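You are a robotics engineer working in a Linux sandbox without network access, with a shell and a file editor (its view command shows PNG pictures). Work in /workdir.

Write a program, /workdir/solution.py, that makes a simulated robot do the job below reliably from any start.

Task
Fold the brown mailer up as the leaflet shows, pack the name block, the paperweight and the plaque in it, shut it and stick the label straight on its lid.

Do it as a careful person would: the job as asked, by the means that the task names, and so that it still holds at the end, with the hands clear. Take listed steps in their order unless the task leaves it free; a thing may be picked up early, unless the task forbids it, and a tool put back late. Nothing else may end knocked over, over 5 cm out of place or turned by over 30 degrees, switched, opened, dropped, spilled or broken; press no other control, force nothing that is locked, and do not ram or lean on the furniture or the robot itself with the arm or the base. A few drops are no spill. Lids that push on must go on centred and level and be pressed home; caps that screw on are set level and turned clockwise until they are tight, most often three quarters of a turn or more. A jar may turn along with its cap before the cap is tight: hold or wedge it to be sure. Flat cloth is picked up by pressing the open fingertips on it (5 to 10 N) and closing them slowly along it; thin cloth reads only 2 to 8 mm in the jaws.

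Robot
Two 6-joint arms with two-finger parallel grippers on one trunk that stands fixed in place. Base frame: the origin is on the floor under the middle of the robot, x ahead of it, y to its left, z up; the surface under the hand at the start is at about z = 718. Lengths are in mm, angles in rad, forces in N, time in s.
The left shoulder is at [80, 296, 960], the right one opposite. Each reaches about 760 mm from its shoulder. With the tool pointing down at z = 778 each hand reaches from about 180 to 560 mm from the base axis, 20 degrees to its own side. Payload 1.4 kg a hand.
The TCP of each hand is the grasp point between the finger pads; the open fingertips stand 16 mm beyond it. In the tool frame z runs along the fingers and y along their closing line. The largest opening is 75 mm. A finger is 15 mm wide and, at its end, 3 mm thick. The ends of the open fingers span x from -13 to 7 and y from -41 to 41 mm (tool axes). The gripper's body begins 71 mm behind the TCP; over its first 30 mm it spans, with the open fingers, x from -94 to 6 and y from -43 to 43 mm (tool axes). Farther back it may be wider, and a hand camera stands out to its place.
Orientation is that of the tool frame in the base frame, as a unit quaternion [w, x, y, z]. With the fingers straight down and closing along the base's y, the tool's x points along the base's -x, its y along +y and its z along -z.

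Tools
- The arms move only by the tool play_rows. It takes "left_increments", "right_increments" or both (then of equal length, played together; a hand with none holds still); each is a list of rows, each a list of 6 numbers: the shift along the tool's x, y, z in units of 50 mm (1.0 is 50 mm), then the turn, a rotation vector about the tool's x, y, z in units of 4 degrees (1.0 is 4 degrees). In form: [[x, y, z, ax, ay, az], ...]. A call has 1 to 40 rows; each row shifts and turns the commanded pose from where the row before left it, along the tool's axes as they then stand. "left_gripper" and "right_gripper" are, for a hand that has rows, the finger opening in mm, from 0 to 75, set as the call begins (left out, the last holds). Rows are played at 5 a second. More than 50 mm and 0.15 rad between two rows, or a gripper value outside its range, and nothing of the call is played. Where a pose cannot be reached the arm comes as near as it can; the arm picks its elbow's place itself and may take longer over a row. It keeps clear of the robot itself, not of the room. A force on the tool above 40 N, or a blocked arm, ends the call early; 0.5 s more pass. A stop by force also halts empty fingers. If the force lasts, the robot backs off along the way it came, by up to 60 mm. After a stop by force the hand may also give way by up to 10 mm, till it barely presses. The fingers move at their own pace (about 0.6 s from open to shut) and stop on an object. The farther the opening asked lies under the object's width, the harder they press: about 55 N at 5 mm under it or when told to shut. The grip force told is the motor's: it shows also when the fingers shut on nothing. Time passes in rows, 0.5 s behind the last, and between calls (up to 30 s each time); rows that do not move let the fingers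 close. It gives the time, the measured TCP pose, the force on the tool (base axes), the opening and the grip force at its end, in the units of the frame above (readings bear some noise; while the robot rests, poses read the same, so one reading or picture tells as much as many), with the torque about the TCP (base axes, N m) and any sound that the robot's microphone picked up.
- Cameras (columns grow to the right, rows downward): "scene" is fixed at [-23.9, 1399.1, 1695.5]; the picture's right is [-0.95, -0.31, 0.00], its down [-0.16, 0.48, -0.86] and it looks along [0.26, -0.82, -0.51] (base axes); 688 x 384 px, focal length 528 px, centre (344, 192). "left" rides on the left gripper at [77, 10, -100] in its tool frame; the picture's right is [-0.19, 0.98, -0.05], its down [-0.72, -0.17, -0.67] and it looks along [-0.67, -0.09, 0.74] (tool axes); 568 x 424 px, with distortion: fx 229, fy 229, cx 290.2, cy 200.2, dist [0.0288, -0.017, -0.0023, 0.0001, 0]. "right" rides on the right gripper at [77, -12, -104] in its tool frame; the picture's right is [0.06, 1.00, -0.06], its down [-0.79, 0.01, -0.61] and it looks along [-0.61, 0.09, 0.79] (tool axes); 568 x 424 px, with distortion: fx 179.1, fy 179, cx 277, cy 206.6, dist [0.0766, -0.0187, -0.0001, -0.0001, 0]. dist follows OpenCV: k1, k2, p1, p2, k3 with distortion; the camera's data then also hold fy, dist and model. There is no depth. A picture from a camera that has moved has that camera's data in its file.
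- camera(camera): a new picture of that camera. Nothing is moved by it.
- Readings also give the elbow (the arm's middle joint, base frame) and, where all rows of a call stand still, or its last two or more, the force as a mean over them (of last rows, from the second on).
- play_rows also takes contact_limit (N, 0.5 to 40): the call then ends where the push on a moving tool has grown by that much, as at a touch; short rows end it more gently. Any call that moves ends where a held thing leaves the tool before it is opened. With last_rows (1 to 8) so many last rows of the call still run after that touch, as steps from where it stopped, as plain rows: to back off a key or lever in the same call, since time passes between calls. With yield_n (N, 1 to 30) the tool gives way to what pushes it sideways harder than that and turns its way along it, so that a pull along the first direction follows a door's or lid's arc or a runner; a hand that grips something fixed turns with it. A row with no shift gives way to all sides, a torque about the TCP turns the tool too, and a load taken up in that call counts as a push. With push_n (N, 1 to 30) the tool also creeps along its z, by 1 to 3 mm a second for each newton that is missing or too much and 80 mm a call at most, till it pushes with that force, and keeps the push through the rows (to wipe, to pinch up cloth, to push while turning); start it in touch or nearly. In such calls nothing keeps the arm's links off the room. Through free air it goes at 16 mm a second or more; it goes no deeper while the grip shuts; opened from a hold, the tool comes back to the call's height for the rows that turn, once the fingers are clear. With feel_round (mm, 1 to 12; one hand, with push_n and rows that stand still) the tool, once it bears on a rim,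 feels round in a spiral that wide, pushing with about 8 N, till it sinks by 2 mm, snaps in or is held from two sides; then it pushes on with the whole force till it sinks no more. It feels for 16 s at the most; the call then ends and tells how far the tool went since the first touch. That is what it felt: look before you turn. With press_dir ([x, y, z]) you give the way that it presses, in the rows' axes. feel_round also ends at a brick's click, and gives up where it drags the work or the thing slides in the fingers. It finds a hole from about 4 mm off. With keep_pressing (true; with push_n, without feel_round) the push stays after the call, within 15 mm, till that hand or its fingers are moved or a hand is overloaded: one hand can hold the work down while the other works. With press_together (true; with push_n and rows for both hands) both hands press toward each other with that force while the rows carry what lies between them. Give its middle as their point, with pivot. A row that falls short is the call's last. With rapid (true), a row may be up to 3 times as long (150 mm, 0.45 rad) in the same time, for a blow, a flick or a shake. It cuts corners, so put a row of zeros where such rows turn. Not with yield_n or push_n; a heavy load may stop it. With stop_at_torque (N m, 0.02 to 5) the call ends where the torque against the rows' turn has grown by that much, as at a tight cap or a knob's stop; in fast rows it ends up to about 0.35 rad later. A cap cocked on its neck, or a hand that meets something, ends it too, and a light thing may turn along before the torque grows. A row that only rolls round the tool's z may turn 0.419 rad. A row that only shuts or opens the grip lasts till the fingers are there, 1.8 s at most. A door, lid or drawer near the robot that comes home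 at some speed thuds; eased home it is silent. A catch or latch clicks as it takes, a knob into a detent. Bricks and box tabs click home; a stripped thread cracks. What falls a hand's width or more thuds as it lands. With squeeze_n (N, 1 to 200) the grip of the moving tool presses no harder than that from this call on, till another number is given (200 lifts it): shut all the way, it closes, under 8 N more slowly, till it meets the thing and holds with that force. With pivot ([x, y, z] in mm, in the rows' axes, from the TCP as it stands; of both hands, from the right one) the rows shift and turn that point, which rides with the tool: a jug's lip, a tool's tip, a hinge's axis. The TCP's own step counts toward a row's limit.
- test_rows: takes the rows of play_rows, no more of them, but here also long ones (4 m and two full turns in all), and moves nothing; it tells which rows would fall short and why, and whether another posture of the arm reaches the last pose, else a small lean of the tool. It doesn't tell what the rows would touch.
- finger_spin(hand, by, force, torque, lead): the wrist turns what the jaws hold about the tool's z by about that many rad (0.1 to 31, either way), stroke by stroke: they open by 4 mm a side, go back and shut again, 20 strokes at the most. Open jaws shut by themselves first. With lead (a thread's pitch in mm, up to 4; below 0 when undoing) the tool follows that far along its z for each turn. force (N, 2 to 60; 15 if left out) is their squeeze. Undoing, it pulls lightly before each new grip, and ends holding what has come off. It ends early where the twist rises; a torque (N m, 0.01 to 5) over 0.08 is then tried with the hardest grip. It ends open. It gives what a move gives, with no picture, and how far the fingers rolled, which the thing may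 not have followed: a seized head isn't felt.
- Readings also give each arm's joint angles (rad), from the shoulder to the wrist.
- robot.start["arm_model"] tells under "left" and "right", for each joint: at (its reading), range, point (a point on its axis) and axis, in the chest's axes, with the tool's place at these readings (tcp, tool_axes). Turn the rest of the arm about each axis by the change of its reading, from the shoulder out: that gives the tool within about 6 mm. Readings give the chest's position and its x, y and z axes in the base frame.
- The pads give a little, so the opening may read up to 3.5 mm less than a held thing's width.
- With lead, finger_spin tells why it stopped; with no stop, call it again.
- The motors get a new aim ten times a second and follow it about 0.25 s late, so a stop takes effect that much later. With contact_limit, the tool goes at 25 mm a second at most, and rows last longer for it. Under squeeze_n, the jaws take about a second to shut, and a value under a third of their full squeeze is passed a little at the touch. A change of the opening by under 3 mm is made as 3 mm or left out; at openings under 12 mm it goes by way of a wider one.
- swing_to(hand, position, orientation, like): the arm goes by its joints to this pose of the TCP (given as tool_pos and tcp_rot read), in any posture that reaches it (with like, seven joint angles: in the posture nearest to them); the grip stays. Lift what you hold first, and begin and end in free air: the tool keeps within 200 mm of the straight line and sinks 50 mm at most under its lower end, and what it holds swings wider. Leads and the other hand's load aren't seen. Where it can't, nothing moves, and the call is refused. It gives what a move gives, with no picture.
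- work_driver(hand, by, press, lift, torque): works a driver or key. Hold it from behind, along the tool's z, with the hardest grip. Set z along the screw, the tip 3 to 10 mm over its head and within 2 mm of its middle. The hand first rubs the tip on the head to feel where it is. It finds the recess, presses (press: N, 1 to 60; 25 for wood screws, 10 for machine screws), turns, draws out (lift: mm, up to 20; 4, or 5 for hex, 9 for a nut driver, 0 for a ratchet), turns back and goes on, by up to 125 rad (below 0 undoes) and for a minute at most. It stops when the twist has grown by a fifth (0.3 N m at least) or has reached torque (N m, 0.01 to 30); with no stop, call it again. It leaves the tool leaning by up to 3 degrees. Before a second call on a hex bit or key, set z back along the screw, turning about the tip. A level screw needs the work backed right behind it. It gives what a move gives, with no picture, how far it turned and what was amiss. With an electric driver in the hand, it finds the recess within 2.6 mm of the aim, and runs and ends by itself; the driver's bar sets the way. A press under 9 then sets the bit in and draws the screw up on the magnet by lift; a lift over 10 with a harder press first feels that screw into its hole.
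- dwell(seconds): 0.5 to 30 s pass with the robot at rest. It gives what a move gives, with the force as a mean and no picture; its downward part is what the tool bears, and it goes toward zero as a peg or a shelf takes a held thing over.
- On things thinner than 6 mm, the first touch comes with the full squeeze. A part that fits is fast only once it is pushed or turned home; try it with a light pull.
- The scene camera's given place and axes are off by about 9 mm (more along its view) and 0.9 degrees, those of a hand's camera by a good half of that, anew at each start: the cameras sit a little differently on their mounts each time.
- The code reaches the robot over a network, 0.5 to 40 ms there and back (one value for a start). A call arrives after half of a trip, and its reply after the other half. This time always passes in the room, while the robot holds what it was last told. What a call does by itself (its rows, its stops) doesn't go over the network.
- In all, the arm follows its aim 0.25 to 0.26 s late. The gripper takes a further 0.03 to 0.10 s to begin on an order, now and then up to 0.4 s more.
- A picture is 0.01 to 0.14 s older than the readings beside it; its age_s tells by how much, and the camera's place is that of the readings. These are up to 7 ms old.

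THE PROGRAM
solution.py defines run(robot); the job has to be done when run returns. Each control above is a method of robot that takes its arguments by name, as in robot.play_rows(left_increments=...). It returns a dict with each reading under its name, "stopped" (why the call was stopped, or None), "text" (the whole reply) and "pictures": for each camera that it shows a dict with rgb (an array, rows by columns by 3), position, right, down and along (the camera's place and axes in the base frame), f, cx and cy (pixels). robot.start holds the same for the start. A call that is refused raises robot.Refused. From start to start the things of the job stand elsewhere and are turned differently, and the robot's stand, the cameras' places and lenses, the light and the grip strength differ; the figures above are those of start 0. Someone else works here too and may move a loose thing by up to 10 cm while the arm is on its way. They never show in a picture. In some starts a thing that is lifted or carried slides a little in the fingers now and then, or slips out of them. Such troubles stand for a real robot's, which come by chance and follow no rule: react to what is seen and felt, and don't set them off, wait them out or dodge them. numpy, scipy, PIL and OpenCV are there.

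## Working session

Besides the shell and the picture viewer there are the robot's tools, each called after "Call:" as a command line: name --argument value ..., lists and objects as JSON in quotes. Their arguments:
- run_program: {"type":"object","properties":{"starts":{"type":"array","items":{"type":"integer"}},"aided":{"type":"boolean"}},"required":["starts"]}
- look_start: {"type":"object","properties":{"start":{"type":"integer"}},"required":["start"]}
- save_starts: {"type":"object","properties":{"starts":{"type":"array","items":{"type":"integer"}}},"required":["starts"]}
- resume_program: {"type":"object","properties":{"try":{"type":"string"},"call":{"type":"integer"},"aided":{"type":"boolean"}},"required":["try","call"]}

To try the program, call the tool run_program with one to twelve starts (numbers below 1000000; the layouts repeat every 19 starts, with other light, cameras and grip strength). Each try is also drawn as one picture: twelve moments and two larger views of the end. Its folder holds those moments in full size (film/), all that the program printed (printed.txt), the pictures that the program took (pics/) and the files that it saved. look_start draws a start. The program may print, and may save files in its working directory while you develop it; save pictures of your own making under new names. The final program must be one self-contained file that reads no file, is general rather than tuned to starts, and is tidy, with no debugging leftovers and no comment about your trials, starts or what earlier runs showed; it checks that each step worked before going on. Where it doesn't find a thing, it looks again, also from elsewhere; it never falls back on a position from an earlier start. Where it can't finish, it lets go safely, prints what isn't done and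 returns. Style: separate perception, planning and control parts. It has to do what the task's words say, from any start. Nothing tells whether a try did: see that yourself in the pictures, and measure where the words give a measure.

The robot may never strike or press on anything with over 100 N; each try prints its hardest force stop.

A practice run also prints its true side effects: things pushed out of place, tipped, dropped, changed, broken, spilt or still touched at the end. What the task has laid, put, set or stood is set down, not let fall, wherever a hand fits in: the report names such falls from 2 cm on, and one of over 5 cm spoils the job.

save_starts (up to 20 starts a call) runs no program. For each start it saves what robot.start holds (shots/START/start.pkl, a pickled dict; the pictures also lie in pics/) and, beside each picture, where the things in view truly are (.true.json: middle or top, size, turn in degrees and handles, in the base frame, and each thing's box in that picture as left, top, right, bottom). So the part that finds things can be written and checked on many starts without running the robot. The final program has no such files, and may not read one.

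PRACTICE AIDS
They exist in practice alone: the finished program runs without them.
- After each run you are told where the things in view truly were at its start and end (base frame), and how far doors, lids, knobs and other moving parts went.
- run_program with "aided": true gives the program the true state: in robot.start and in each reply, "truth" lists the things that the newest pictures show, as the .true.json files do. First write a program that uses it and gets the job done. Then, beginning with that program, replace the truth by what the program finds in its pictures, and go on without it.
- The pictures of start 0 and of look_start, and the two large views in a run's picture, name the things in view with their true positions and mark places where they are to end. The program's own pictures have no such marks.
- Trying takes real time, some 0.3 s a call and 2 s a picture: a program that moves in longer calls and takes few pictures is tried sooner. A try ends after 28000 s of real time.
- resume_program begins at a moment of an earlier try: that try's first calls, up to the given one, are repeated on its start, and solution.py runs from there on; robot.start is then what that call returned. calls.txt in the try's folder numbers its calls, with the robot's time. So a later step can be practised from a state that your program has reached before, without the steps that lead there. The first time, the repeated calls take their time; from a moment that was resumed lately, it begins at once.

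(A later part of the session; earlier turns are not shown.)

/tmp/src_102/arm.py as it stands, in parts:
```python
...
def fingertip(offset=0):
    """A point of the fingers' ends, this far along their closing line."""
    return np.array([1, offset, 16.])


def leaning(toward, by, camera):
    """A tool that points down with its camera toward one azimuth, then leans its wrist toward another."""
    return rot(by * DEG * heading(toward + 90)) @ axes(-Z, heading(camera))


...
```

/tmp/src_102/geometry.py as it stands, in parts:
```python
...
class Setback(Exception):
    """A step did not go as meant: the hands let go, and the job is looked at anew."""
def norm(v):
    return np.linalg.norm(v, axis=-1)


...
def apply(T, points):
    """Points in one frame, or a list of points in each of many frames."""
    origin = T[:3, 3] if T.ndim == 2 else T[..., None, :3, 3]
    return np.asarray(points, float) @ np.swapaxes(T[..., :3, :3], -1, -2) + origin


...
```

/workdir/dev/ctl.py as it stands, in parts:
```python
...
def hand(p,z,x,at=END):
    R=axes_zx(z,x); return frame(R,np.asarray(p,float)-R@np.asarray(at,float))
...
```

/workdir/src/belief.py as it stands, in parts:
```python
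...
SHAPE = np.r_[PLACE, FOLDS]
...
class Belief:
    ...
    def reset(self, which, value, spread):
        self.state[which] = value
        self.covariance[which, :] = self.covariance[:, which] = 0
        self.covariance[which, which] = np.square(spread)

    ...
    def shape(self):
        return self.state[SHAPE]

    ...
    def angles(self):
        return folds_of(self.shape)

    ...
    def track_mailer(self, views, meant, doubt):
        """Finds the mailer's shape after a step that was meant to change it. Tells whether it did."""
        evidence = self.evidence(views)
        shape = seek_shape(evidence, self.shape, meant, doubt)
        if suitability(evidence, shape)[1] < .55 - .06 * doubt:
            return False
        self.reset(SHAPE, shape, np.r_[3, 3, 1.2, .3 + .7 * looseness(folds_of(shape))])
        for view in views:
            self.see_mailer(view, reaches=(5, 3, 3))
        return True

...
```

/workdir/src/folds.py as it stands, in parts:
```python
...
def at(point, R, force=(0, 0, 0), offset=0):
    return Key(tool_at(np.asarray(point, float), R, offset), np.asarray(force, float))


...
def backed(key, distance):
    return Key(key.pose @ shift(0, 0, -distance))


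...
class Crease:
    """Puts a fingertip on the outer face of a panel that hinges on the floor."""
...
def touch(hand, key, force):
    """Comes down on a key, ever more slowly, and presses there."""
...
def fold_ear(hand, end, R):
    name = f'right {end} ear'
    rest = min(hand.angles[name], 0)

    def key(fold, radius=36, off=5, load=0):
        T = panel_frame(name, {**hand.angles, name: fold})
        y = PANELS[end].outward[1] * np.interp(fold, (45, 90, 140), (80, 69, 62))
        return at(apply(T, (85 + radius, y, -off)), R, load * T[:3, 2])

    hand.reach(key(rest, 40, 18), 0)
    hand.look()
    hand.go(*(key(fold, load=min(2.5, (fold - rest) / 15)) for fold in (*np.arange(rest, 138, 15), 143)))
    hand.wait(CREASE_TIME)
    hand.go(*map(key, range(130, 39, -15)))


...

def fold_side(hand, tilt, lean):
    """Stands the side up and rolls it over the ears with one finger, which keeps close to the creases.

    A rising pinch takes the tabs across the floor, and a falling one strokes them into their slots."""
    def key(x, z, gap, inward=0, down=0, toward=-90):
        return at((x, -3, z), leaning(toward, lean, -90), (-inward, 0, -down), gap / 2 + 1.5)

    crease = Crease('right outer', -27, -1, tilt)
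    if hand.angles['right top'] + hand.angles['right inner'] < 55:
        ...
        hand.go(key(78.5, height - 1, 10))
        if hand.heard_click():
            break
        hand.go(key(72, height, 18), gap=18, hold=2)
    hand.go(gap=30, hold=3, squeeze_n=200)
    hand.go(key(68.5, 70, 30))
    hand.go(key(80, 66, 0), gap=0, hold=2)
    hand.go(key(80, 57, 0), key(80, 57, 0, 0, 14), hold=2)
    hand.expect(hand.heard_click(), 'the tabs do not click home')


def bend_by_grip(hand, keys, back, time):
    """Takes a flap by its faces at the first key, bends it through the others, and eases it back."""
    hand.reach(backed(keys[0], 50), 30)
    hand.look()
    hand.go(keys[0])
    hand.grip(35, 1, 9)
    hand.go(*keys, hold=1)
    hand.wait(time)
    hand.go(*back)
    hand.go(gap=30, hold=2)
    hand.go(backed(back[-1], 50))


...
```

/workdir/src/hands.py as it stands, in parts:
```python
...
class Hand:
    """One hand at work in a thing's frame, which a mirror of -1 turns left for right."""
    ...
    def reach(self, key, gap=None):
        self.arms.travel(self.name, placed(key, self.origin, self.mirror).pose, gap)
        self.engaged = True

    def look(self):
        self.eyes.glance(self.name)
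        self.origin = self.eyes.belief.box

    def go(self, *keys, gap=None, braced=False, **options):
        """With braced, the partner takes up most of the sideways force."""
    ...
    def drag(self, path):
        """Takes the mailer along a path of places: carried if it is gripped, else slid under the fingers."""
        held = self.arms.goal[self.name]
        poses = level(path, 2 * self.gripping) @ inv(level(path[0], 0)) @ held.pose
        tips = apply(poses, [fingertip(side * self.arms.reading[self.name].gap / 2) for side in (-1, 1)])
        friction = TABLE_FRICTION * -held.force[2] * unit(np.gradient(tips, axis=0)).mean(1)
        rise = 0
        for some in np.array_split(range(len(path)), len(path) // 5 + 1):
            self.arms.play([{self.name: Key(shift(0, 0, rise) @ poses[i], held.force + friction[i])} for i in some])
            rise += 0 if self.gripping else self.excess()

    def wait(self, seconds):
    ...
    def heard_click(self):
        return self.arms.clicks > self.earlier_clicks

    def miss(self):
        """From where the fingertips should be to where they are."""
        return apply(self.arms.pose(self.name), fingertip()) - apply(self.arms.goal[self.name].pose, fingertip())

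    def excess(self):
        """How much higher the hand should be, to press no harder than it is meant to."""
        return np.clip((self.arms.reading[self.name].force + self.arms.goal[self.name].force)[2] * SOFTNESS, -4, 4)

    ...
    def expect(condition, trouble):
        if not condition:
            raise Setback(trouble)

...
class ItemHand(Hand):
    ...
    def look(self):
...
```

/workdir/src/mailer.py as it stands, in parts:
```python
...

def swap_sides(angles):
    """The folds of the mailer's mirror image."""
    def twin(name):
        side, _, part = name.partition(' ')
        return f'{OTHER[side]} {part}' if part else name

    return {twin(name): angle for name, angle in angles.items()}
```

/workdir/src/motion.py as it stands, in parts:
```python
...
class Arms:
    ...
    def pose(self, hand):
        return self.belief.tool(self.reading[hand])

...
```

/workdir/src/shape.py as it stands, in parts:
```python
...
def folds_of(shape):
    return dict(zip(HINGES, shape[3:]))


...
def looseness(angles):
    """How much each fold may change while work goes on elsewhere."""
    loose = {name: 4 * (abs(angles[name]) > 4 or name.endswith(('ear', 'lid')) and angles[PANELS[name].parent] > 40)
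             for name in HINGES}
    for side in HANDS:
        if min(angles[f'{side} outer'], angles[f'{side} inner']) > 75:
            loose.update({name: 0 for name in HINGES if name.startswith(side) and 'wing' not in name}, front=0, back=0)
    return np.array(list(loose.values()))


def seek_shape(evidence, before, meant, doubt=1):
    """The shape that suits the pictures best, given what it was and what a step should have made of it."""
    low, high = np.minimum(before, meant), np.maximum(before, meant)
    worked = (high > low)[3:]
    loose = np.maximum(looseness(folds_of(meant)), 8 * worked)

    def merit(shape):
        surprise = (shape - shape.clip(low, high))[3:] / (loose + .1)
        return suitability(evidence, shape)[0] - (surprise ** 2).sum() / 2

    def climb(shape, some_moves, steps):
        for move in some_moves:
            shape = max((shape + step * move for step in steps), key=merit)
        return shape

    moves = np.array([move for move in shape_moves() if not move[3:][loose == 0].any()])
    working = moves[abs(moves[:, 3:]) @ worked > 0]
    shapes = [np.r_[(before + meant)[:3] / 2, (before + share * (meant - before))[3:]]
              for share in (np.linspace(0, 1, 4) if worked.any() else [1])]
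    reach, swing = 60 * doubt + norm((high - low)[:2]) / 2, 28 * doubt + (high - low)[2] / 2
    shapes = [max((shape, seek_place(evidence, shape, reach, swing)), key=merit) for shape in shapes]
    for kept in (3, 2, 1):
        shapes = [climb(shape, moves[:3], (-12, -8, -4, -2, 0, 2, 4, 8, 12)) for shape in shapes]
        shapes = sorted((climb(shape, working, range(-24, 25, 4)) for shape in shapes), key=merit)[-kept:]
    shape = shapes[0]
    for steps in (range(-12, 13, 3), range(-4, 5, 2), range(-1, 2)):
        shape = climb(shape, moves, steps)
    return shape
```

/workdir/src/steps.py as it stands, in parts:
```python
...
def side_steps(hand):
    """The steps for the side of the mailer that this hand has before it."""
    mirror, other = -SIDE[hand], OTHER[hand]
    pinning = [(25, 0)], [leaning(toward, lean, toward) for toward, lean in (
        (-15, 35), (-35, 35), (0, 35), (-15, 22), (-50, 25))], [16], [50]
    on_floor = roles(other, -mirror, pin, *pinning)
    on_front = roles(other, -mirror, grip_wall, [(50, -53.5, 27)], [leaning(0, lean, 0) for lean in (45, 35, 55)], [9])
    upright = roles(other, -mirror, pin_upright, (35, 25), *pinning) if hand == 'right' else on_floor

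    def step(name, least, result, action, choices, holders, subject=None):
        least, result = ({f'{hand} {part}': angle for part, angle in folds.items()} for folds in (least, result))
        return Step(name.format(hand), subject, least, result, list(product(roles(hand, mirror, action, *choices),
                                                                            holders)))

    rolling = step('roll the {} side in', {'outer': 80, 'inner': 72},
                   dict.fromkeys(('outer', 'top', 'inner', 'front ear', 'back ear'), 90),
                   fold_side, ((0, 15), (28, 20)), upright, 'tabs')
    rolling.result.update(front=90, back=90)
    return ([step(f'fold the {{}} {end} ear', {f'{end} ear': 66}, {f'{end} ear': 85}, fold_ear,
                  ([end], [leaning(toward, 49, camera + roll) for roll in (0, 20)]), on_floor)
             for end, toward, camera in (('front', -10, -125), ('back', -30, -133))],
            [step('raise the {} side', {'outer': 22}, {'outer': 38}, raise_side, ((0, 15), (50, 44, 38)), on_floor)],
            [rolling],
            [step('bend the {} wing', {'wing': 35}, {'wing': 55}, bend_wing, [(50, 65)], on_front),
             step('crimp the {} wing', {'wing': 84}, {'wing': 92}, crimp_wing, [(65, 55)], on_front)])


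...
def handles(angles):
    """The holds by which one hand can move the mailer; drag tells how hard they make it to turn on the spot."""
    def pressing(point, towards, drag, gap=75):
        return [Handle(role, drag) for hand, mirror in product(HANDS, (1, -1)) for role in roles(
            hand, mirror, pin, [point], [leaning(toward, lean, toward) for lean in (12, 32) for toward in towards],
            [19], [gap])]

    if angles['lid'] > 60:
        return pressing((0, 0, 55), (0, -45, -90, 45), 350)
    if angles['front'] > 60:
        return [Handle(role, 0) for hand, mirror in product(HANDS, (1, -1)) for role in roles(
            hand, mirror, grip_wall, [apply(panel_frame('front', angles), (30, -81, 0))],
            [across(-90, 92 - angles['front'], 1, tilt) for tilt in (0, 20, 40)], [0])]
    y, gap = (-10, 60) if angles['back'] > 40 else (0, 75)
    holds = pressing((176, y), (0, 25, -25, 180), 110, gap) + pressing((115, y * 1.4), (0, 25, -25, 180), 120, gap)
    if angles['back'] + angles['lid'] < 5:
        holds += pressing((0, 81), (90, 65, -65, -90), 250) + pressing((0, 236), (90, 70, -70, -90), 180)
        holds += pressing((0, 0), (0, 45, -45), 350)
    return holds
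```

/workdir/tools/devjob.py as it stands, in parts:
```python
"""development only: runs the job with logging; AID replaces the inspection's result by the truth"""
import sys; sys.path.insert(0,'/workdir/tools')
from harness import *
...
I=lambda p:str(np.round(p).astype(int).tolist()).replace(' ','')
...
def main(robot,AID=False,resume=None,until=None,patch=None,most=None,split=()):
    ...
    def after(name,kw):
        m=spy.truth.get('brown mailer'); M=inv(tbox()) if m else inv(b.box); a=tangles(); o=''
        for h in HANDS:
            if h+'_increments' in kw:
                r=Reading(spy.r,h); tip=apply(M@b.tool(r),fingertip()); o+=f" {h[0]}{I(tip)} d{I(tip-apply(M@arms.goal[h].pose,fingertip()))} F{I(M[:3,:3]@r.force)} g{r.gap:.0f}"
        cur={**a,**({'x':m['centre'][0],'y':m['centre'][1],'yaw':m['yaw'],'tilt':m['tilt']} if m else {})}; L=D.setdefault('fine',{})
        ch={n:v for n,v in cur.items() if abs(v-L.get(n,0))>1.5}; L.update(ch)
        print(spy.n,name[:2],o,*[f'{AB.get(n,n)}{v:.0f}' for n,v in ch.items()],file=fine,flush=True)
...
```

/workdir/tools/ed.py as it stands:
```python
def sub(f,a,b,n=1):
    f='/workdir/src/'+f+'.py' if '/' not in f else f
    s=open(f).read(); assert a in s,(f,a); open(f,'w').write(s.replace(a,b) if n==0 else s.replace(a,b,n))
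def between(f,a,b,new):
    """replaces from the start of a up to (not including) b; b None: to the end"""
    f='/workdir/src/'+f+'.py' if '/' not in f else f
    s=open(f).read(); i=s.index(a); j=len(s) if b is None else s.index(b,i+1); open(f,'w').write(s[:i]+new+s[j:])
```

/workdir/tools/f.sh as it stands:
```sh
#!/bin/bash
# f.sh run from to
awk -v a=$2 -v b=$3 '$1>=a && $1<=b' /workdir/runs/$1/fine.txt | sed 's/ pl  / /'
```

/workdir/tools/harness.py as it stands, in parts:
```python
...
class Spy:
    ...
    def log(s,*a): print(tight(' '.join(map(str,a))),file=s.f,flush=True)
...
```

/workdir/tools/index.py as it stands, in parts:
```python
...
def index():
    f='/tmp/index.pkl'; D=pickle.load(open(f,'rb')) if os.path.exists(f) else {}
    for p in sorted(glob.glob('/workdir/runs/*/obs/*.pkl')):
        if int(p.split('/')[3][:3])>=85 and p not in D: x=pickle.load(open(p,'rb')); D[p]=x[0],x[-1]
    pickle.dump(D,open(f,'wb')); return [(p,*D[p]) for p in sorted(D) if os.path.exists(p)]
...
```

```bash
cd /workdir && tools/f.sh 105_start57 247 262 | sed -E 's/l\[[-0-9,]+\] d\S+ F\S+ g0//' | cut -c1-100; cat > /tmp/e.py <<'EOF'
import sys; sys.path.insert(0,'/workdir/tools')
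from ed import *
sub('folds','hand.reach(key(rest, 40, 18), 0)','hand.reach(key(rest, 40, 18 - .8 * rest), 0)')
sub('hands',"""            rise += 0 if self.gripping else self.excess()
""","""            self.expect(norm(self.miss()) < 25, 'the mailer is stuck')
            rise += 0 if self.gripping else self.excess()
""")
sub('steps',"else (0, 75)","else (0, 64)")
between('folds','def fold_side','def bend_by_grip','''def on_side(x, z, gap, lean, inward=0, down=0, toward=-90):
    """A key for the inner fingertip of a hand that straddles the side."""
    return at((x, -3, z), leaning(toward, lean, -90), (-inward, 0, -down), gap / 2 + 1.5)


def fold_side(hand, tilt, lean):
    """Stands the side up and rolls it over the ears with one finger, which keeps close to the creases."""
    def key(x, z, gap, *load, **more):
        return on_side(x, z, gap, lean, *load, **more)

    crease, rest = Crease('right outer', -27, -1, tilt), hand.angles['right outer']
    if hand.angles['right top'] + hand.angles['right inner'] < 62:
        hand.reach(crease.key(15, 135, 30), 0)
        hand.look()
        hand.go(crease.key(12, 104, 40), *(crease.key(fold, radius, 38, lift=1.5)
                                           for fold, radius in ((24, 86), (40, 76), (55, 70), (68, 70))),
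                key(95, 72, 0, 2, toward=-55), step=15)
        hand.go(key(80, 76, 44, 4, 1), key(68, 72, 44, 4, 3), key(60, 61, 44, 3, 4), key(56, 51, 44, 2, 5),
                gap=44, step=8, squeeze_n=200)
    else:
        hand.reach(backed(crease.key(max(rest - 20, 10), 50, 42, 72), 55), 72)
        hand.look()
        hand.go(*(crease.key(fold, 48, 42, 72, lift=np.interp(fold, (rest, 90), (0, 6)))
                  for fold in np.linspace(max(rest - 20, 10), 90, 6)), step=15)
        hand.go(crease.key(90, 48, 38, 44, lift=6), gap=44, hold=2, squeeze_n=200)
        hand.go(key(44, 46, 44, 4, 4), step=8)
    hand.go(key(53, 38, 38, 0, 3), gap=38, step=5)
    hand.expect(hand.miss()[2] < 7 and norm(hand.miss()) < 15, 'the side is caught on the ears')
    hand.go(key(58, 23, 33, 0, 3), gap=33, step=5, hold=1)
    set_tabs(hand, lean)


def set_tabs(hand, lean):
    """A rising pinch takes the tabs across the floor, and a falling one strokes them into their slots."""
    def key(x, z, gap, down=0):
        return on_side(x, z, gap, lean, 0, down)

    hand.go(key(68, 21, 22), key(78.5, 25, 10), gap=0, step=3, hold=4, squeeze_n=25)
    hand.go(key(78.5, 10, 10, 14), step=2, hold=1)
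    hand.go(gap=30, hold=3, squeeze_n=200)
    hand.go(key(68.5, 70, 30))
    hand.go(key(80, 66, 0), gap=0, hold=2)
    hand.go(key(80, 57, 0), key(80, 57, 0, 14), hold=2)
    hand.expect(hand.heard_click(), 'the tabs do not click home')


''')
sub('/workdir/tools/devjob.py','g{r.gap:.0f}"','g{r.gap:.0f}"+(f"/{spy.r[h+\'_gripper_force\']:.0f}" if abs(spy.r[h+\'_gripper_force\'])>1.5 and r.gap>.8 else \'\')')
EOF
python /tmp/e.py; cat > solution.py <<'EOF'
import sys; sys.path.insert(0,'/workdir/tools')
from devjob import *
import folds
def patch(job,spy,L):
    def say(t,hand):
        a=L['tangles'](); r=hand.arms.reading[hand.name]; s=hand.name
        spy.log('X',spy.n,t,[a[s+' '+n] for n in('outer','top','inner')],I(r.force),r.gap,spy.r[s+'_gripper_force'],hand.heard_click())
    def set_tabs(hand,lean):
        def key(x, z, gap, down=0): return on_side(x, z, gap, lean, 0, down)
        say('in',hand)
        hand.go(key(68, 21, 22), key(78.5, 25, 10), gap=0, step=3, hold=4, squeeze_n=25); say('pinch',hand)
        z=25
        for sq in (10,16,22,28):
            hand.go(key(78.5, z, 10, 4), gap=0, hold=2, squeeze_n=sq); z-=1
            hand.go(key(78.5, z, 10, 1.3*sq), step=2, hold=1); say(f'stroke{sq}',hand)
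            z=apply(inv(hand.origin)@hand.arms.pose(hand.name),fingertip())[2]
            if hand.heard_click(): break
        hand.go(key(78.5, z, 10)); say('rest',hand)
        hand.go(key(76, z, 15),gap=15, hold=3, squeeze_n=200); say('open15',hand)
        hand.go(gap=30, hold=3, squeeze_n=200); say('open',hand)
        hand.go(key(68.5, 70, 30))
        hand.go(key(80, 68, 0), gap=0, hold=2); say('above',hand)
        touch(hand,key(79,56,0),8); say('8',hand)
        for f in (14,20,26,32):
            hand.go(key(79,56,0,f),hold=1); say(str(f),hand)
        hand.go(key(79,56,0))
        hand.expect(hand.heard_click(), 'the tabs do not click home')
    old=folds.set_tabs
    folds.set_tabs=lambda hand,*a: set_tabs(hand,*a) if isinstance(hand,Hand) else old(hand,*a)
def run(robot): main(robot,resume='105_start57/at555',patch=patch,most=2,until='pack')
EOF
```

```text
247 r[8,248,4] d[1,0,0] F[-1,0,15] g40
248 r[8,248,5] d[0,0,-1] F[1,0,6] g40
249  r[11,236,5] d[3,-1,-1] F[2,11,11] g41
250  r[10,240,4] d[3,1,-1] F[0,1,10] g40
251  r[9,237,13] d[2,-2,-1] F[1,5,-2] g41
252  r[11,182,125] d[3,-23,4] F[-1,0,-3] g40
253  r[10,251,56] d[2,1,-2] F[0,-1,0] g40
254 r[8,281,30] d[1,1,0] F[3,-1,2] g0
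255 r[9,234,26] d[2,-2,1] F[-1,1,-3] g0
256 r[9,69,182] d[-1,-3,4] F[3,1,1] g0
257 r[6,232,37] d[-1,0,0] F[2,-1,2] g0
258 r[11,24,117] d[1,-2,2] F[3,1,1] g0
259 r[8,161,38] d[0,1,1] F[0,0,2] g0
260 r[9,94,22] d[-1,-1,0] F[1,1,2] g0
261 r[14,21,18] d[3,4,-6] F[0,1,2] g0
262 dw 
```

Call:
resume_program --try "105_start57" --call 555 --aided true

```text
start 57: the program ran to its end; ended at 1583 s after 108 calls; force stops 4, the hardest at 46 N; side effects: none; picture: runs/106_start57/film.png
truly, at the start (base frame, mm): brown mailer middle [348.0, 55.0, 719.0], turned -104.0 degrees; name block middle [280.0, 279.0, 727.0], turned -32.0 degrees; brown mailer inside top [352.0, 54.0, 721.0], turned -104.0 degrees; paperweight middle [506.0, 215.0, 726.0], turned 172.0 degrees; plaque middle [595.0, 267.0, 726.0], turned -151.0 degrees; label middle [557.0, -175.0, 793.0], turned -118.0 degrees; brown mailer right outer wall middle [319.0, -58.0, 719.0], turned to -0.0 degrees (shut 90.0, open 0.0); brown mailer right wall top middle [312.0, -88.0, 719.0], turned to 0.0 degrees (shut 90.0, open 0.0); brown mailer right inner wall middle [304.0, -117.0, 719.0], turned to 0.0 degrees (shut 90.0, open 0.0); brown mailer right back ear middle [398.0, -70.0, 719.0], turned to 0.0 degrees (shut 90.0, open 0.0); brown mailer right front ear middle [244.0, -30.0, 719.0], turned to -0.0 degrees (shut 90.0, open 0.0); brown mailer back wall middle [427.0, 35.0, 719.0], turned to -0.0 degrees (shut 90.0, open 0.0); brown mailer front wall middle [270.0, 75.0, 719.0], turned to 0.0 degrees (shut 90.0, open 0.0); brown mailer right lid wing middle [480.0, -79.0, 719.0], turned to 0.0 degrees (shut 90.0, open 0.0); brown mailer lid middle [503.0, 15.0, 719.0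], turned to -0.0 degrees (shut 90.0, open 0.0); brown mailer left outer wall middle [377.0, 167.0, 719.0], turned to -0.0 degrees (shut 90.0, open 0.0)
truly, at the end (base frame, mm): brown mailer middle [394.0, -17.0, 719.0], turned -99.0 degrees; brown mailer inside top [398.0, -18.0, 721.0], turned -99.0 degrees; paperweight middle [523.0, 404.0, 726.0], turned -106.0 degrees; plaque middle [595.0, 267.0, 726.0], turned -151.0 degrees; label middle [557.0, -175.0, 793.0], turned -118.0 degrees; brown mailer right lid wing middle [446.0, -124.0, 825.0], turned to 0.0 degrees (shut 90.0, open 0.0); brown mailer right wall top middle [380.0, -101.0, 775.0], turned to 86.3 degrees (shut 90.0, open 0.0); brown mailer right front ear middle [350.0, -96.0, 746.0], turned to 89.5 degrees (shut 90.0, open 0.0); brown mailer right outer wall middle [380.0, -104.0, 747.0], turned to 89.5 degrees (shut 90.0, open 0.0); brown mailer right inner wall middle [381.0, -97.0, 748.0], turned to 92.9 degrees (shut 90.0, open 0.0); brown mailer left wall top middle [408.0, 67.0, 774.0], turned to 92.7 degrees (shut 90.0, open 0.0); brown mailer tuck flap middle [481.0, -31.0, 897.0], turned to -1.3 degrees (shut 90.0, open 0.0); brown mailer left lid wing middle [477.0, 68.0, 825.0], turned to 0.0 degrees (shut 90.0, open 0.0); brown mailer left outer wall middle [408.0, 70.0, 747.0], turned to 89.5 degrees (shut 90.0, open 0.0); brown mailer left inner wall middle [407.0, 63.0, 747.0], turned to 86.5 degrees (shut 90.0, open 0.0); brown mailer lid middle [461.0, -28.0, 824.0], turned to -14.7 degrees (shut 90.0, open 0.0)
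truly, parts that move: brown mailer right outer wall turns from 90 (shut) to 0 (open) degrees: -0 at the start, -0 to 91.6 on the way, 89.5 at the end; brown mailer right wall top turns from 90 (shut) to 0 (open) degrees: 0 at the start, 0 to 87.1 on the way, 86.3 at the end; brown mailer right inner wall turns from 90 (shut) to 0 (open) degrees: 0 at the start, 0 to 110.3 on the way, 92.9 at the end; brown mailer right back ear turns from 90 (shut) to 0 (open) degrees: 0 at the start, -20.9 to 149.8 on the way, 89.5 at the end; brown mailer right front ear turns from 90 (shut) to 0 (open) degrees: -0 at the start, -38.6 to 151.1 on the way, 89.5 at the end; brown mailer back wall turns from 90 (shut) to 0 (open) degrees: -0 at the start, -0 to 143.6 on the way, 89.3 at the end; brown mailer front wall turns from 90 (shut) to 0 (open) degrees: 0 at the start, 0 to 149.2 on the way, 89 at the end; brown mailer right lid wing turns from 90 (shut) to 0 (open) degrees: 0 at the start, 0 to 0 on the way, 0 at the end
```

```bash
cd /workdir && grep -v glance runs/106*/log.txt | cut -c1-130
```

```text
STEP 10 roll the right side in @ 555
fold 555 r+1 fold_side[0, 28] r0 + l-1 pin_upright[35, 16, 50] r0
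X 582 in [89.9, 84.2, 61.0] [0,2,4] 32.9 0.2 False
X 583 pinch [89.9, 69.8, 110.3] [1,1,-1] 8.8 28.6 False
X 585 stroke10 [89.9, 69.7, 110.3] [0,1,18] 8.8 28.8 False
X 587 stroke16 [89.9, 70.8, 109.3] [-1,-1,27] 8.8 28.6 False
> 589 heard: click, click
X 589 stroke22 [89.9, 80.1, 100.3] [-3,-1,35] 9.1 29.7 True
X 590 rest [90.0, 80.3, 100.1] [-10,-2,22] 8.8 29.7 True
X 591 open15 [89.6, 78.7, 100.4] [0,0,2] 15.0 0.2 True
X 592 open [89.6, 78.7, 100.4] [-1,-2,2] 29.7 0.0 True
X 594 above [89.6, 78.7, 100.4] [-1,-4,1] 0.0 42.0 True
X 596 8 [89.6, 80.7, 98.4] [-2,-1,9] 0.0 42.2 True
X 597 14 [89.6, 81.1, 98.4] [1,1,15] 0.0 42.2 True
X 598 20 [89.7, 83.8, 96.6] [-2,-1,22] 0.0 42.2 True
X 599 26 [89.8, 85.5, 94.8] [0,0,24] 0.0 42.4 True
X 600 32 [89.8, 87.1, 93.3] [3,0,25] 0.0 42.1 True
= 617 t1490 [397,-17,-98] f88 b88 ro90 rt86 ri93 lo27 err[0,0,0,0] rt+11 lbe+6
STEP 11 roll the left side in @ 617
fold 617 l-1 fold_side[0, 28] r0 + r+1 pin[16, 50] r0
X 629 in [88.8, 98.0, 47.5] [1,-2,3] 33.9 0.8 False
X 630 pinch [89.9, 70.5, 109.6] [2,-3,-6] 8.8 25.5 False
X 632 stroke10 [89.7, 76.2, 104.1] [2,-1,11] 9.1 12.8 False
> 634 heard: click, click
X 634 stroke16 [89.6, 80.8, 99.6] [0,-1,17] 9.4 14.2 True
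X 635 rest [89.7, 80.8, 99.6] [-6,4,8] 9.1 13.8 True
X 636 open15 [89.5, 80.9, 98.3] [0,1,0] 15.0 0.1 True
X 637 open [89.5, 80.9, 98.3] [0,0,0] 30.1 0.1 True
X 639 above [89.5, 80.9, 98.3] [-1,1,2] 0.0 40.7 True
X 641 8 [90.4, 86.1, 94.3] [-1,1,8] 0.0 40.4 True
X 642 14 [90.4, 93.1, 87.4] [2,0,13] 0.0 40.7 True
X 643 20 [90.4, 93.9, 86.5] [1,0,20] 0.0 40.6 True
X 644 26 [90.4, 94.0, 86.5] [2,-1,24] 0.0 41.0 True
X 645 32 [90.4, 94.0, 86.5] [2,-2,26] 0.0 41.0 True
= 662 t1574 [394,-17,-99] lbe90 lo90 lt93 li86 err[0,0,0,0] rt+11 lbe+6
STEP 12 pack the name block @ 662
END 10 11 12 [394,-17,-99] f89 b89 l-15 rfe90 rbe90 ro90 rt86 ri93 lfe90 lbe90 lo90 lt93 li86 nam[-397,-184,8,160,0] pla[-312,154,
```

```bash
cd /workdir && cat > /tmp/e.py <<'EOF'
import sys; sys.path.insert(0,'/workdir/tools')
from ed import *
between('folds','    hand.go(key(68, 21, 22), key(78.5, 25, 10), gap=0','def bend_by_grip','''    for squeeze in (20, 28, 24):
        hand.go(key(70, 22, 20), key(78.5, 26, 10), gap=0, step=3, hold=4, squeeze_n=squeeze)
        hand.go(key(78.5, 21, 10, 1.3 * squeeze), step=2, hold=1)
        hand.go(key(76, 17, 16), gap=16, hold=3, squeeze_n=200)
        if hand.heard_click():
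            break
    hand.go(key(69, 20, 30), gap=30, hold=2)
    hand.go(key(69, 70, 30))
    hand.go(key(79, 68, 0), gap=0, hold=2)
    touch(hand, key(79, 56, 0), 26)
    hand.expect(hand.heard_click(), 'the tabs do not click home')


''')
sub('mailer','def swap_sides','''def rolled_in(angles):
    """The hinges that are locked at right angles, since a side has been rolled in over its ears."""
    return {name for side in HANDS
            if angles[f'{side} outer'] > 78 and angles[f'{side} top'] + angles[f'{side} inner'] > 160
            for name in HINGES if name in ('front', 'back') or name.startswith(side) and 'wing' not in name}


def swap_sides''')
between('shape','    loose = {name: 4 *','def seek_shape','''    return np.array([4 * (name not in rolled_in(angles))
                     * (abs(angles[name]) > 4 or name.endswith(('ear', 'lid')) and angles[PANELS[name].parent] > 40)
                     for name in HINGES])


''')
sub('belief',"""        self.reset(SHAPE, shape, np.r_[3""","""        shape[[3 + HINGES.index(name) for name in rolled_in(folds_of(shape))]] = 90
        self.reset(SHAPE, shape, np.r_[3""")
sub('steps',"{'outer': 80, 'inner': 72}","{'outer': 85, 'inner': 85}")
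EOF
python /tmp/e.py; cat > solution.py <<'EOF'
import sys; sys.path.insert(0,'/workdir/tools')
from devjob import *
def run(robot): main(robot,resume='105_start57/at555',most=3)
EOF
cat src/things.py | sed -n 150,240p
```

```text
    camera, (points, normals) = belief.camera(view), rim(corners(item.size, item.corner_count), 5)
    fits = []
    for T, height in product(level(places, belief.table), (0, -6, 6)):
        ray = T[:3, 3] - camera[:3, 3]
        T = shift(*ray * height / ray[2]) @ T
        silhouette = points + np.outer(dot(apply(inv(T), camera[:3, 3]) - points, normals) < 0, item.size * Z)
        T, share = fit_rim(view, camera, T, silhouette, normals, suits, (10, 10, 4, .5, .5, 20))
        probes = view.project(camera, apply(T, [points + item.size * Z - 3 * normals, silhouette + 4 * normals]))
        colour = item.colour(sample(view.tone, probes)).mean(1) @ [1, -1]
        fits.append((level(place_of(T), T[2, 3]), (share + colour) / 2 - ((T[2, 3] - belief.table) / 40) ** 2))
    return max(fits, key=lambda fit: fit[1])


def measure_label(belief, view, T, spread):
    """The label's frame from its edges, and the share of them that was found."""
    def suits(near, far):
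        return (abs(warmth(near)) < .3) & (near[..., 2] > far[..., 2] + .3)

    return max((fit_rim(view, belief.camera(view), T @ shift(x, y, 0), *rim(corners(LABEL_SIZE), 4), suits, spread)
                for x, y in product((0, -8, 8), (0, -8, 8, -16, 16))), key=lambda fit: fit[1])


class Scene:
    """What is known of the things round the mailer."""

    def __init__(self, belief):
        self.belief = belief
        self.table = self.leaflet = self.feeder = None
        self.items, self.held, self.intent = {}, None, {}

    def over_table(self, points):
        """How far points lie inside the table's edge."""
        sides = unit(np.roll(self.table, -1, 0) - self.table)
        inward = sides[:, ::-1] * [-1, 1]
        return (points[..., :2] @ inward.T - dot(self.table, inward)).min(-1)

    def fixtures(self, with_feeder=True):
        solids = list(TRUNK)
        if self.leaflet is not None:
            face = level(self.leaflet, self.belief.table) @ LEAFLET_FACE
            solids.append(solid(face, (-225, -170, -150), (225, 170, 10)))
        if self.feeder is not None and with_feeder:
            foot = level(self.feeder, self.belief.table)
            solids += [solid(foot, (-64, -20, -50), (64, 106, FEEDER_HEIGHT)),
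                       solid(foot, (-34, -44, FEEDER_HEIGHT - 10), (34, 0, FEEDER_HEIGHT))]
        return solids

    def item_solids(self, but=None):
        return [solid(level(place, self.belief.table), ITEMS[name].size * [-.5, -.5, -2], ITEMS[name].size * [.5, .5, 1])
                for name, place in self.items.items() if name != but]

    def in_mailer(self, name):
        return panel_at(*place_of(inv(self.belief.box) @ level(self.items[name], 0))[:2]) == 0

    def meant_shape(self):
        """The mailer's shape if the last action, whose outcome is not yet seen, did as it was meant to."""
        return np.r_[self.intent.get('place', self.belief.shape[:3]),
                     [self.intent.get(name, angle) for name, angle in self.belief.angles.items()]]

    def obstacles(self):
        if self.table is None:
            return TRUNK + [solid(np.eye(4), (-900, -900, 0), (900, 900, self.belief.table + 90))]
        solids = [solid(np.eye(4), (-900, -900, 0), (900, 900, self.belief.table))]
        for shape in np.linspace(self.belief.shape, self.meant_shape(), 3 if self.intent else 1):
            solids += panel_solids(level(shape[:3], self.belief.box[2, 3]), folds_of(shape))
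        return solids + self.fixtures() + self.item_solids(but=self.held)

    def spots(self, step):
        spots = grid(np.arange(0, 900, step), np.arange(-750, 750, step)).reshape(-1, 2)
        return spots[self.over_table(spots) > -60]

    def find_fixtures(self, views, enough):
        self.table = find_table(self.belief, views)
        leaflet, shown = seek(self.belief, views, LEAFLET_PATTERN, self.spots(20), np.arange(-160, -19, 10), 20)
        self.leaflet = leaflet if shown > enough else None
        feeder, shown = seek(self.belief, views, FEEDER_PATTERN, self.spots(12), np.arange(-180, 180, 15), 12)
        self.feeder = feeder if shown > 1.5 * enough else None
        return self.leaflet is not None and self.feeder is not None

    def find_item(self, name, views, spots=None):
        item, spots = ITEMS[name], self.spots(8) if spots is None else spots.reshape(-1, 2)
        if self.leaflet is not None:
            x, y = ((spots - self.leaflet[:2]) @ turn(2, self.leaflet[2] * DEG)[:2, :2]).T
            spots = spots[(y < -100) | (abs(x) > 300 + .7 * y)]
        if not len(spots):
            return False
        place, shown = seek(self.belief, views, item_pattern(item), spots,
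                            np.arange(0, 720 / item.corner_count, 15), 8)
        if shown > .3:
            self.items[name] = place
        return shown > .3
```

```bash
cd /workdir && cat > solution.py <<'EOF'
import sys; sys.path.insert(0,'/workdir/tools')
from devjob import *
def patch(job,spy,L):
    go=Hand.go; S={'n':0}
    def g(self,*k,**o):
        go(self,*k,**o)
        if o.get('squeeze_n')==20 and o.get('hold')==4 and not S['n']: S['n']=1; go(self,gap=30,hold=3,squeeze_n=200); raise Setback('test')
    Hand.go=g
def run(robot): main(robot,resume='105_start57/at555',most=3,patch=patch)
EOF
```

```text
(no output)
```

Call:
resume_program --try "105_start57" --call 555 --aided true

```text
start 57: the program ran to its end; ended at 2533 s after 532 calls; force stops 0; side effects: none; picture: runs/107_start57/film.png
truly, at the start (base frame, mm): brown mailer middle [348.0, 55.0, 719.0], turned -104.0 degrees; name block middle [280.0, 279.0, 727.0], turned -32.0 degrees; brown mailer inside top [352.0, 54.0, 721.0], turned -104.0 degrees; paperweight middle [506.0, 215.0, 726.0], turned 172.0 degrees; plaque middle [595.0, 267.0, 726.0], turned -151.0 degrees; label middle [557.0, -175.0, 793.0], turned -118.0 degrees; brown mailer right outer wall middle [319.0, -58.0, 719.0], turned to -0.0 degrees (shut 90.0, open 0.0); brown mailer right wall top middle [312.0, -88.0, 719.0], turned to 0.0 degrees (shut 90.0, open 0.0); brown mailer right inner wall middle [304.0, -117.0, 719.0], turned to 0.0 degrees (shut 90.0, open 0.0); brown mailer right back ear middle [398.0, -70.0, 719.0], turned to 0.0 degrees (shut 90.0, open 0.0); brown mailer right front ear middle [244.0, -30.0, 719.0], turned to -0.0 degrees (shut 90.0, open 0.0); brown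 mailer back wall middle [427.0, 35.0, 719.0], turned to -0.0 degrees (shut 90.0, open 0.0); brown mailer front wall middle [270.0, 75.0, 719.0], turned to 0.0 degrees (shut 90.0, open 0.0); brown mailer right lid wing middle [480.0, -79.0, 719.0], turned to 0.0 degrees (shut 90.0, open 0.0); brown mailer lid middle [503.0, 15.0, 719.0], turned to -0.0 degrees (shut 90.0, open 0.0); brown mailer left outer wall middle [377.0, 167.0, 719.0], turned to -0.0 degrees (shut 90.0, open 0.0)
truly, at the end (base frame, mm): label middle [387.0, -83.0, 774.0], turned -80.0 degrees; brown mailer right wall top middle [396.0, -149.0, 774.0], turned to 89.6 degrees (shut 90.0, open 0.0); brown mailer right outer wall middle [396.0, -152.0, 747.0], turned to 89.5 degrees (shut 90.0, open 0.0); brown mailer right lid wing middle [395.0, -141.0, 752.0], turned to 89.4 degrees (shut 90.0, open 0.0); brown mailer right inner wall middle [395.0, -145.0, 747.0], turned to 89.7 degrees (shut 90.0, open 0.0); brown mailer front wall middle [329.0, -73.0, 746.0], turned to 89.2 degrees (shut 90.0, open 0.0); brown mailer lid middle [383.0, -65.0, 772.0], turned to 91.3 degrees (shut 90.0, open 0.0); brown mailer tuck flap middle [332.0, -73.0, 746.0], turned to 88.2 degrees (shut 90.0, open 0.0); brown mailer left wall top middle [369.0, 19.0, 774.0], turned to 92.6 degrees (shut 90.0, open 0.0); brown mailer back wall middle [435.0, -57.0, 747.0], turned to 91.2 degrees (shut 90.0, open 0.0); brown mailer left outer wall middle [369.0, 23.0, 747.0], turned to 89.5 degrees (shut 90.0, open 0.0); brown mailer left front ear middle [339.0, 14.0, 746.0], turned to 89.5 degrees (shut 90.0, open 0.0); brown mailer left inner wall middle [370.0, 15.0, 747.0], turned to 86.7 degrees (shut 90.0,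 open 0.0)
truly, parts that move: brown mailer right outer wall turns from 90 (shut) to 0 (open) degrees: -0 at the start, -0 to 92.1 on the way, 89.5 at the end; brown mailer right wall top turns from 90 (shut) to 0 (open) degrees: 0 at the start, 0 to 90.8 on the way, 89.6 at the end; brown mailer right inner wall turns from 90 (shut) to 0 (open) degrees: 0 at the start, 0 to 114 on the way, 89.7 at the end; brown mailer right back ear turns from 90 (shut) to 0 (open) degrees: 0 at the start, 0 to 105.9 on the way, 89.5 at the end; brown mailer right front ear turns from 90 (shut) to 0 (open) degrees: -0 at the start, -0 to 102.7 on the way, 89.5 at the end; brown mailer back wall turns from 90 (shut) to 0 (open) degrees: -0 at the start, -0 to 92.7 on the way, 91.2 at the end; brown mailer front wall turns from 90 (shut) to 0 (open) degrees: 0 at the start, 0 to 91.5 on the way, 89.2 at the end; brown mailer right lid wing turns from 90 (shut) to 0 (open) degrees: 0 at the start, -1 to 165.1 on the way, 89.4 at the end
```

```bash
cd /workdir && python tools/l.py 107; tail -1 runs/107*/log.txt
```

```text
== 107_start57
S10@555 F555 r+1[0,28]r0 !! 588 test @ fold_side:246 set_tabs:255 =[402,-19,-100] b82 rfe88 ro50 rt42 ri56 lo26 err[0,1,0,0] F600 r+1[0,28]r2 !! 640 the tabs do not click home @ fold_side:246 set_tabs:264  =[398,-19,-101] f89 rfe90 ro90 rt72 ri107 lt6 err[0,1,0,0] b+6 l-8 rt+18 ri-17 lbe+5 F652 r+1[0,20]r0 > 676 heard: click, click =[399,-18,-100] f88 b88 rt90 ri89 err[0,0,0,0] lbe+5
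S11@698 F698 l-1[0,28]r0 =[396,-16,-100] lbe90 lo90 lt93 li87 err[0,0,0,0]
S12@737 carry 740 name block l [276,403,61] > [399,-16,-100] put 759 nam[-21,23,11,-1,0] = f89 err[-1,0,0,0]
S13@770 carry 773 paperweight l [529,403,73] > [400,-16,-100] put 792 pap[40,0,10,-178,0] =[390,-15,-101] err[0,1,0,0]
S14@803 carry 806 plaque l [601,265,209] > [394,-16,-101] put 824 pla[-22,-19,10,0,0] = err[-1,1,1,0]
S15@835 F835 r+1[50]r0 =[391,-14,-102] b90 rw54 err[0,0,1,0]
S16@869 F869 r+1[65]r0 > 882 stopped in row 4 (right hand): the held thing left the tool; the commanded pose is n > 885 stopped in row 1 (right hand): the held thing left the tool; the commanded pose is n =[396,-8,-100] l-12 rw90 err[0,0,0,0]
S17@908 M908 l-1[30,-53,27]>[380,-60,-80] =[374,-57,-80] err[-1,1,0,0] F931 l-1[50]r0 =[376,-57,-79] lw54 err[0,1,0,0]
S18@964 F964 l-1[65]r0 > 976 stopped in row 4 (left hand): the held thing left the tool; the commanded pose is no =[383,-63,-82] lw92 err[0,1,1,0]
S19@999 F999 l-1[45]r0 =[386,-64,-81] t59 err[0,0,0,0]
S20@1032 F1032 r+1[30] =[383,-65,-81] b91 l91 t88 err[-1,0,1,0] t-11
S21@1054 label 1054 r+1 press_label[] r0 + l+1 lay_label[0, -1, 42] r4.2 Traceback (most recent call last): File "/workdir/tools/devjob.py", line 85, in main while
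END 10 !588 test !640 the tabs do not click home 11 12 13 14 15 16 17 m 18 19 20 21 CRASH ~~~~~~~~~~~~~~~~~~~~~~~~~~~~~~~^^^^^ File "/workdir/tools/devjob.py", line 24, in g try: r=f(*a,**k) ~^^^^^^^^ File "/workdir/src/job.py", line 166, in stick_label self.scene.settled.add('label') ^^^^^^^^^^^^^^^^^^ AttributeError: 'Scene' object has no attribute 'settled' [382,-65,-81] f89 b91 l91 t88 rfe90 rbe90 rw89 ro90 rt90 ri90 lfe90 lbe90 lw91 lo90 lt93 li87 nam[-23,23,11,-1,0] pla[-23,-21,10,1,0] pap[40,-4,10,-178,0] lab[19,2,55,1,3] n1087 sim2533 real1417
```

```bash
cd /workdir && tools/f.sh 107_start57 618 638 | cut -c1-100; echo; tools/f.sh 107_start57 668 682 | cut -c1-100; echo;  tools/f.sh 107_start57 1055 1087 | cut -c1-100
```

```text
618 r[61,-26,78] d[-7,1,5] F[3,-2,1] g72 rfe92 ro90
619 r[71,-27,68] d[-8,1,6] F[3,-2,1] g44 rbe91
620 r[66,-10,44] d[-7,-6,-2] F[4,-3,1] g44 rfe90 rt50 ri66
621 r[78,-6,37] d[-2,-2,-1] F[1,-2,2] g38 rbe88 ro85 rt56 ri80
622 r[80,-5,21] d[-2,-1,-2] F[-1,-1,2] g33 ro88 rt64 ri90
623 r[86,-3,27] d[-5,1,0] F[1,-2,0] g9/16 ro90 rt69 ri111
624 r[92,-10,17] d[1,-6,-4] F[-1,-3,35] g9/37 rt71
625 r[84,-6,14] d[-7,-3,-3] F[-2,-1,-2] g16 rt68 ri106
626 r[85,-7,17] d[-2,-5,-6] F[-6,3,-13] g9/35 ri112 x402 y-17 tilt2
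627 r[92,-14,6] d[7,-16,-15] F[-2,1,25] g9/34 x400 tilt0
628 r[82,-2,14] d[-3,-5,-3] F[-3,0,-1] g16 rt66 ri106 y-19
629 r[84,-2,19] d[0,-5,-5] F[-2,3,-13] g9/22 ri114
630 r[91,-11,8] d[6,-14,-13] F[-1,-2,25] g9/22 rt71 ri109 x398
631 r[84,1,14] d[-1,-3,-4] F[0,0,-2] g16
632 r[82,2,19] d[-3,-2,-1] F[-2,3,-1] g30
633 r[83,1,69] d[-1,-3,-1] F[-1,1,-2] g30
634 r[78,1,68] d[-2,-3,0] F[2,-2,0] g0
635 r[78,-1,51] d[-2,-4,-5] F[-1,1,3] g0
636 r[78,-13,39] d[-2,-16,-16] F[-2,1,5] g0 ri107
637 r[75,1,53] d[-4,-2,-2] F[1,-1,-1] g0
638 r[81,-12,116] d[1,-1,-1] F[-1,1,-2] g0

668 r[118,-29,111] d[0,-1,0] F[0,0,2] g72
670 r[61,-26,75] d[-3,2,2] F[6,0,3] g72/2 rbe91
671 r[70,-27,64] d[-3,1,2] F[4,-1,2] g44
672 r[67,-11,45] d[-2,-7,-2] F[7,-1,3] g44 b88 ri109
673 r[77,-6,36] d[2,-2,-2] F[-2,1,1] g38 b83 rbe88 ro85 rt52 ri84
674 r[77,-4,21] d[0,0,-2] F[0,0,1] g33 ro87 rt58 ri93
675 r[85,-4,26] d[-1,0,-1] F[1,-2,-5] g9/21 ro90 rt66 ri114
676 r[90,-10,15] d[4,-5,-6] F[0,-2,26] g9/23 rt81 ri100
677 r[86,-5,13] d[0,-2,-4] F[0,0,-2] g16 b87 rt78
678 r[87,-5,19] d[1,-1,-1] F[-2,2,-2] g30
679 r[87,-6,69] d[1,-2,-2] F[0,0,-2] g30
680 r[82,-6,68] d[1,-2,0] F[2,-1,0] g0
681 r[80,-4,56] d[-2,-1,0] F[1,-1,14] g0
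682 r[82,-7,52] d[1,-4,-6] F[1,0,23] g0 rt91 ri90

1055 l[106,123,118] d[2,1,1] F[1,0,2] g75
1057 l[107,124,119] d[3,1,1] F[-3,-2,0] g22
1058 l[103,110,107] d[0,0,0] F[-2,-1,2] g22
1060 l[116,130,74] d[-1,0,1] F[-6,-4,3] g22
1061 l[118,132,81] d[1,1,7] F[-3,-2,3] g0
1062 l[106,116,154] d[-1,0,-2] F[-3,-2,-1] g0
1063 l[18,-9,124] d[-1,-1,-1] F[-6,-1,0] g0
1065 l[20,-26,66] d[1,2,5] F[5,0,2] g0
1066 r[268,-160,288] d[0,-3,0] F[-1,2,1] g0
1067 r[17,25,85] d[-3,2,0] F[0,-1,1] g0
1069 r[17,23,57] d[-2,0,2] F[2,-1,16] g0
1070 r[17,23,58] d[-2,0,1] F[0,2,10] g0
1071 l[20,-22,68] d[1,2,1] F[2,1,-1] g12
1072 l[20,-62,85] d[0,-1,0] F[-1,1,-1] g12
1073 l[20,-62,85] d[0,-2,1] F[3,0,-1] g12
1074 l[19,-82,140] d[-1,1,0] F[5,1,0] g12
1075 l[-413,-32,277] d[19,15,-11] F[1,3,0] g75
1076 l[-431,-49,287] d[1,-1,-2] F[0,-1,-2] g75
1077 r[16,24,59] d[-3,1,2] F[0,1,0] g0
1078 r[33,23,117] d[-1,-1,-1] F[-1,0,-2] g0
1079 r[18,2,83] d[-1,1,1] F[0,3,0] g0
1080 r[20,1,56] d[1,0,-1] F[2,-2,10] g0
1081 r[20,1,57] d[0,0,-1] F[1,-1,9] g0
1082 r[20,-1,82] d[1,-2,-1] F[0,-1,-2] g0
1083 r[20,-24,82] d[0,1,-1] F[-1,4,-2] g0
1084 r[20,-26,56] d[1,0,-2] F[0,2,6] g0
1085 r[20,-26,55] d[0,0,-2] F[2,-1,9] g0
1086 r[20,-27,82] d[0,-2,-1] F[1,1,-2] g0
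1087 r[269,-158,289] d[2,-2,0] F[0,1,-1] g75
```

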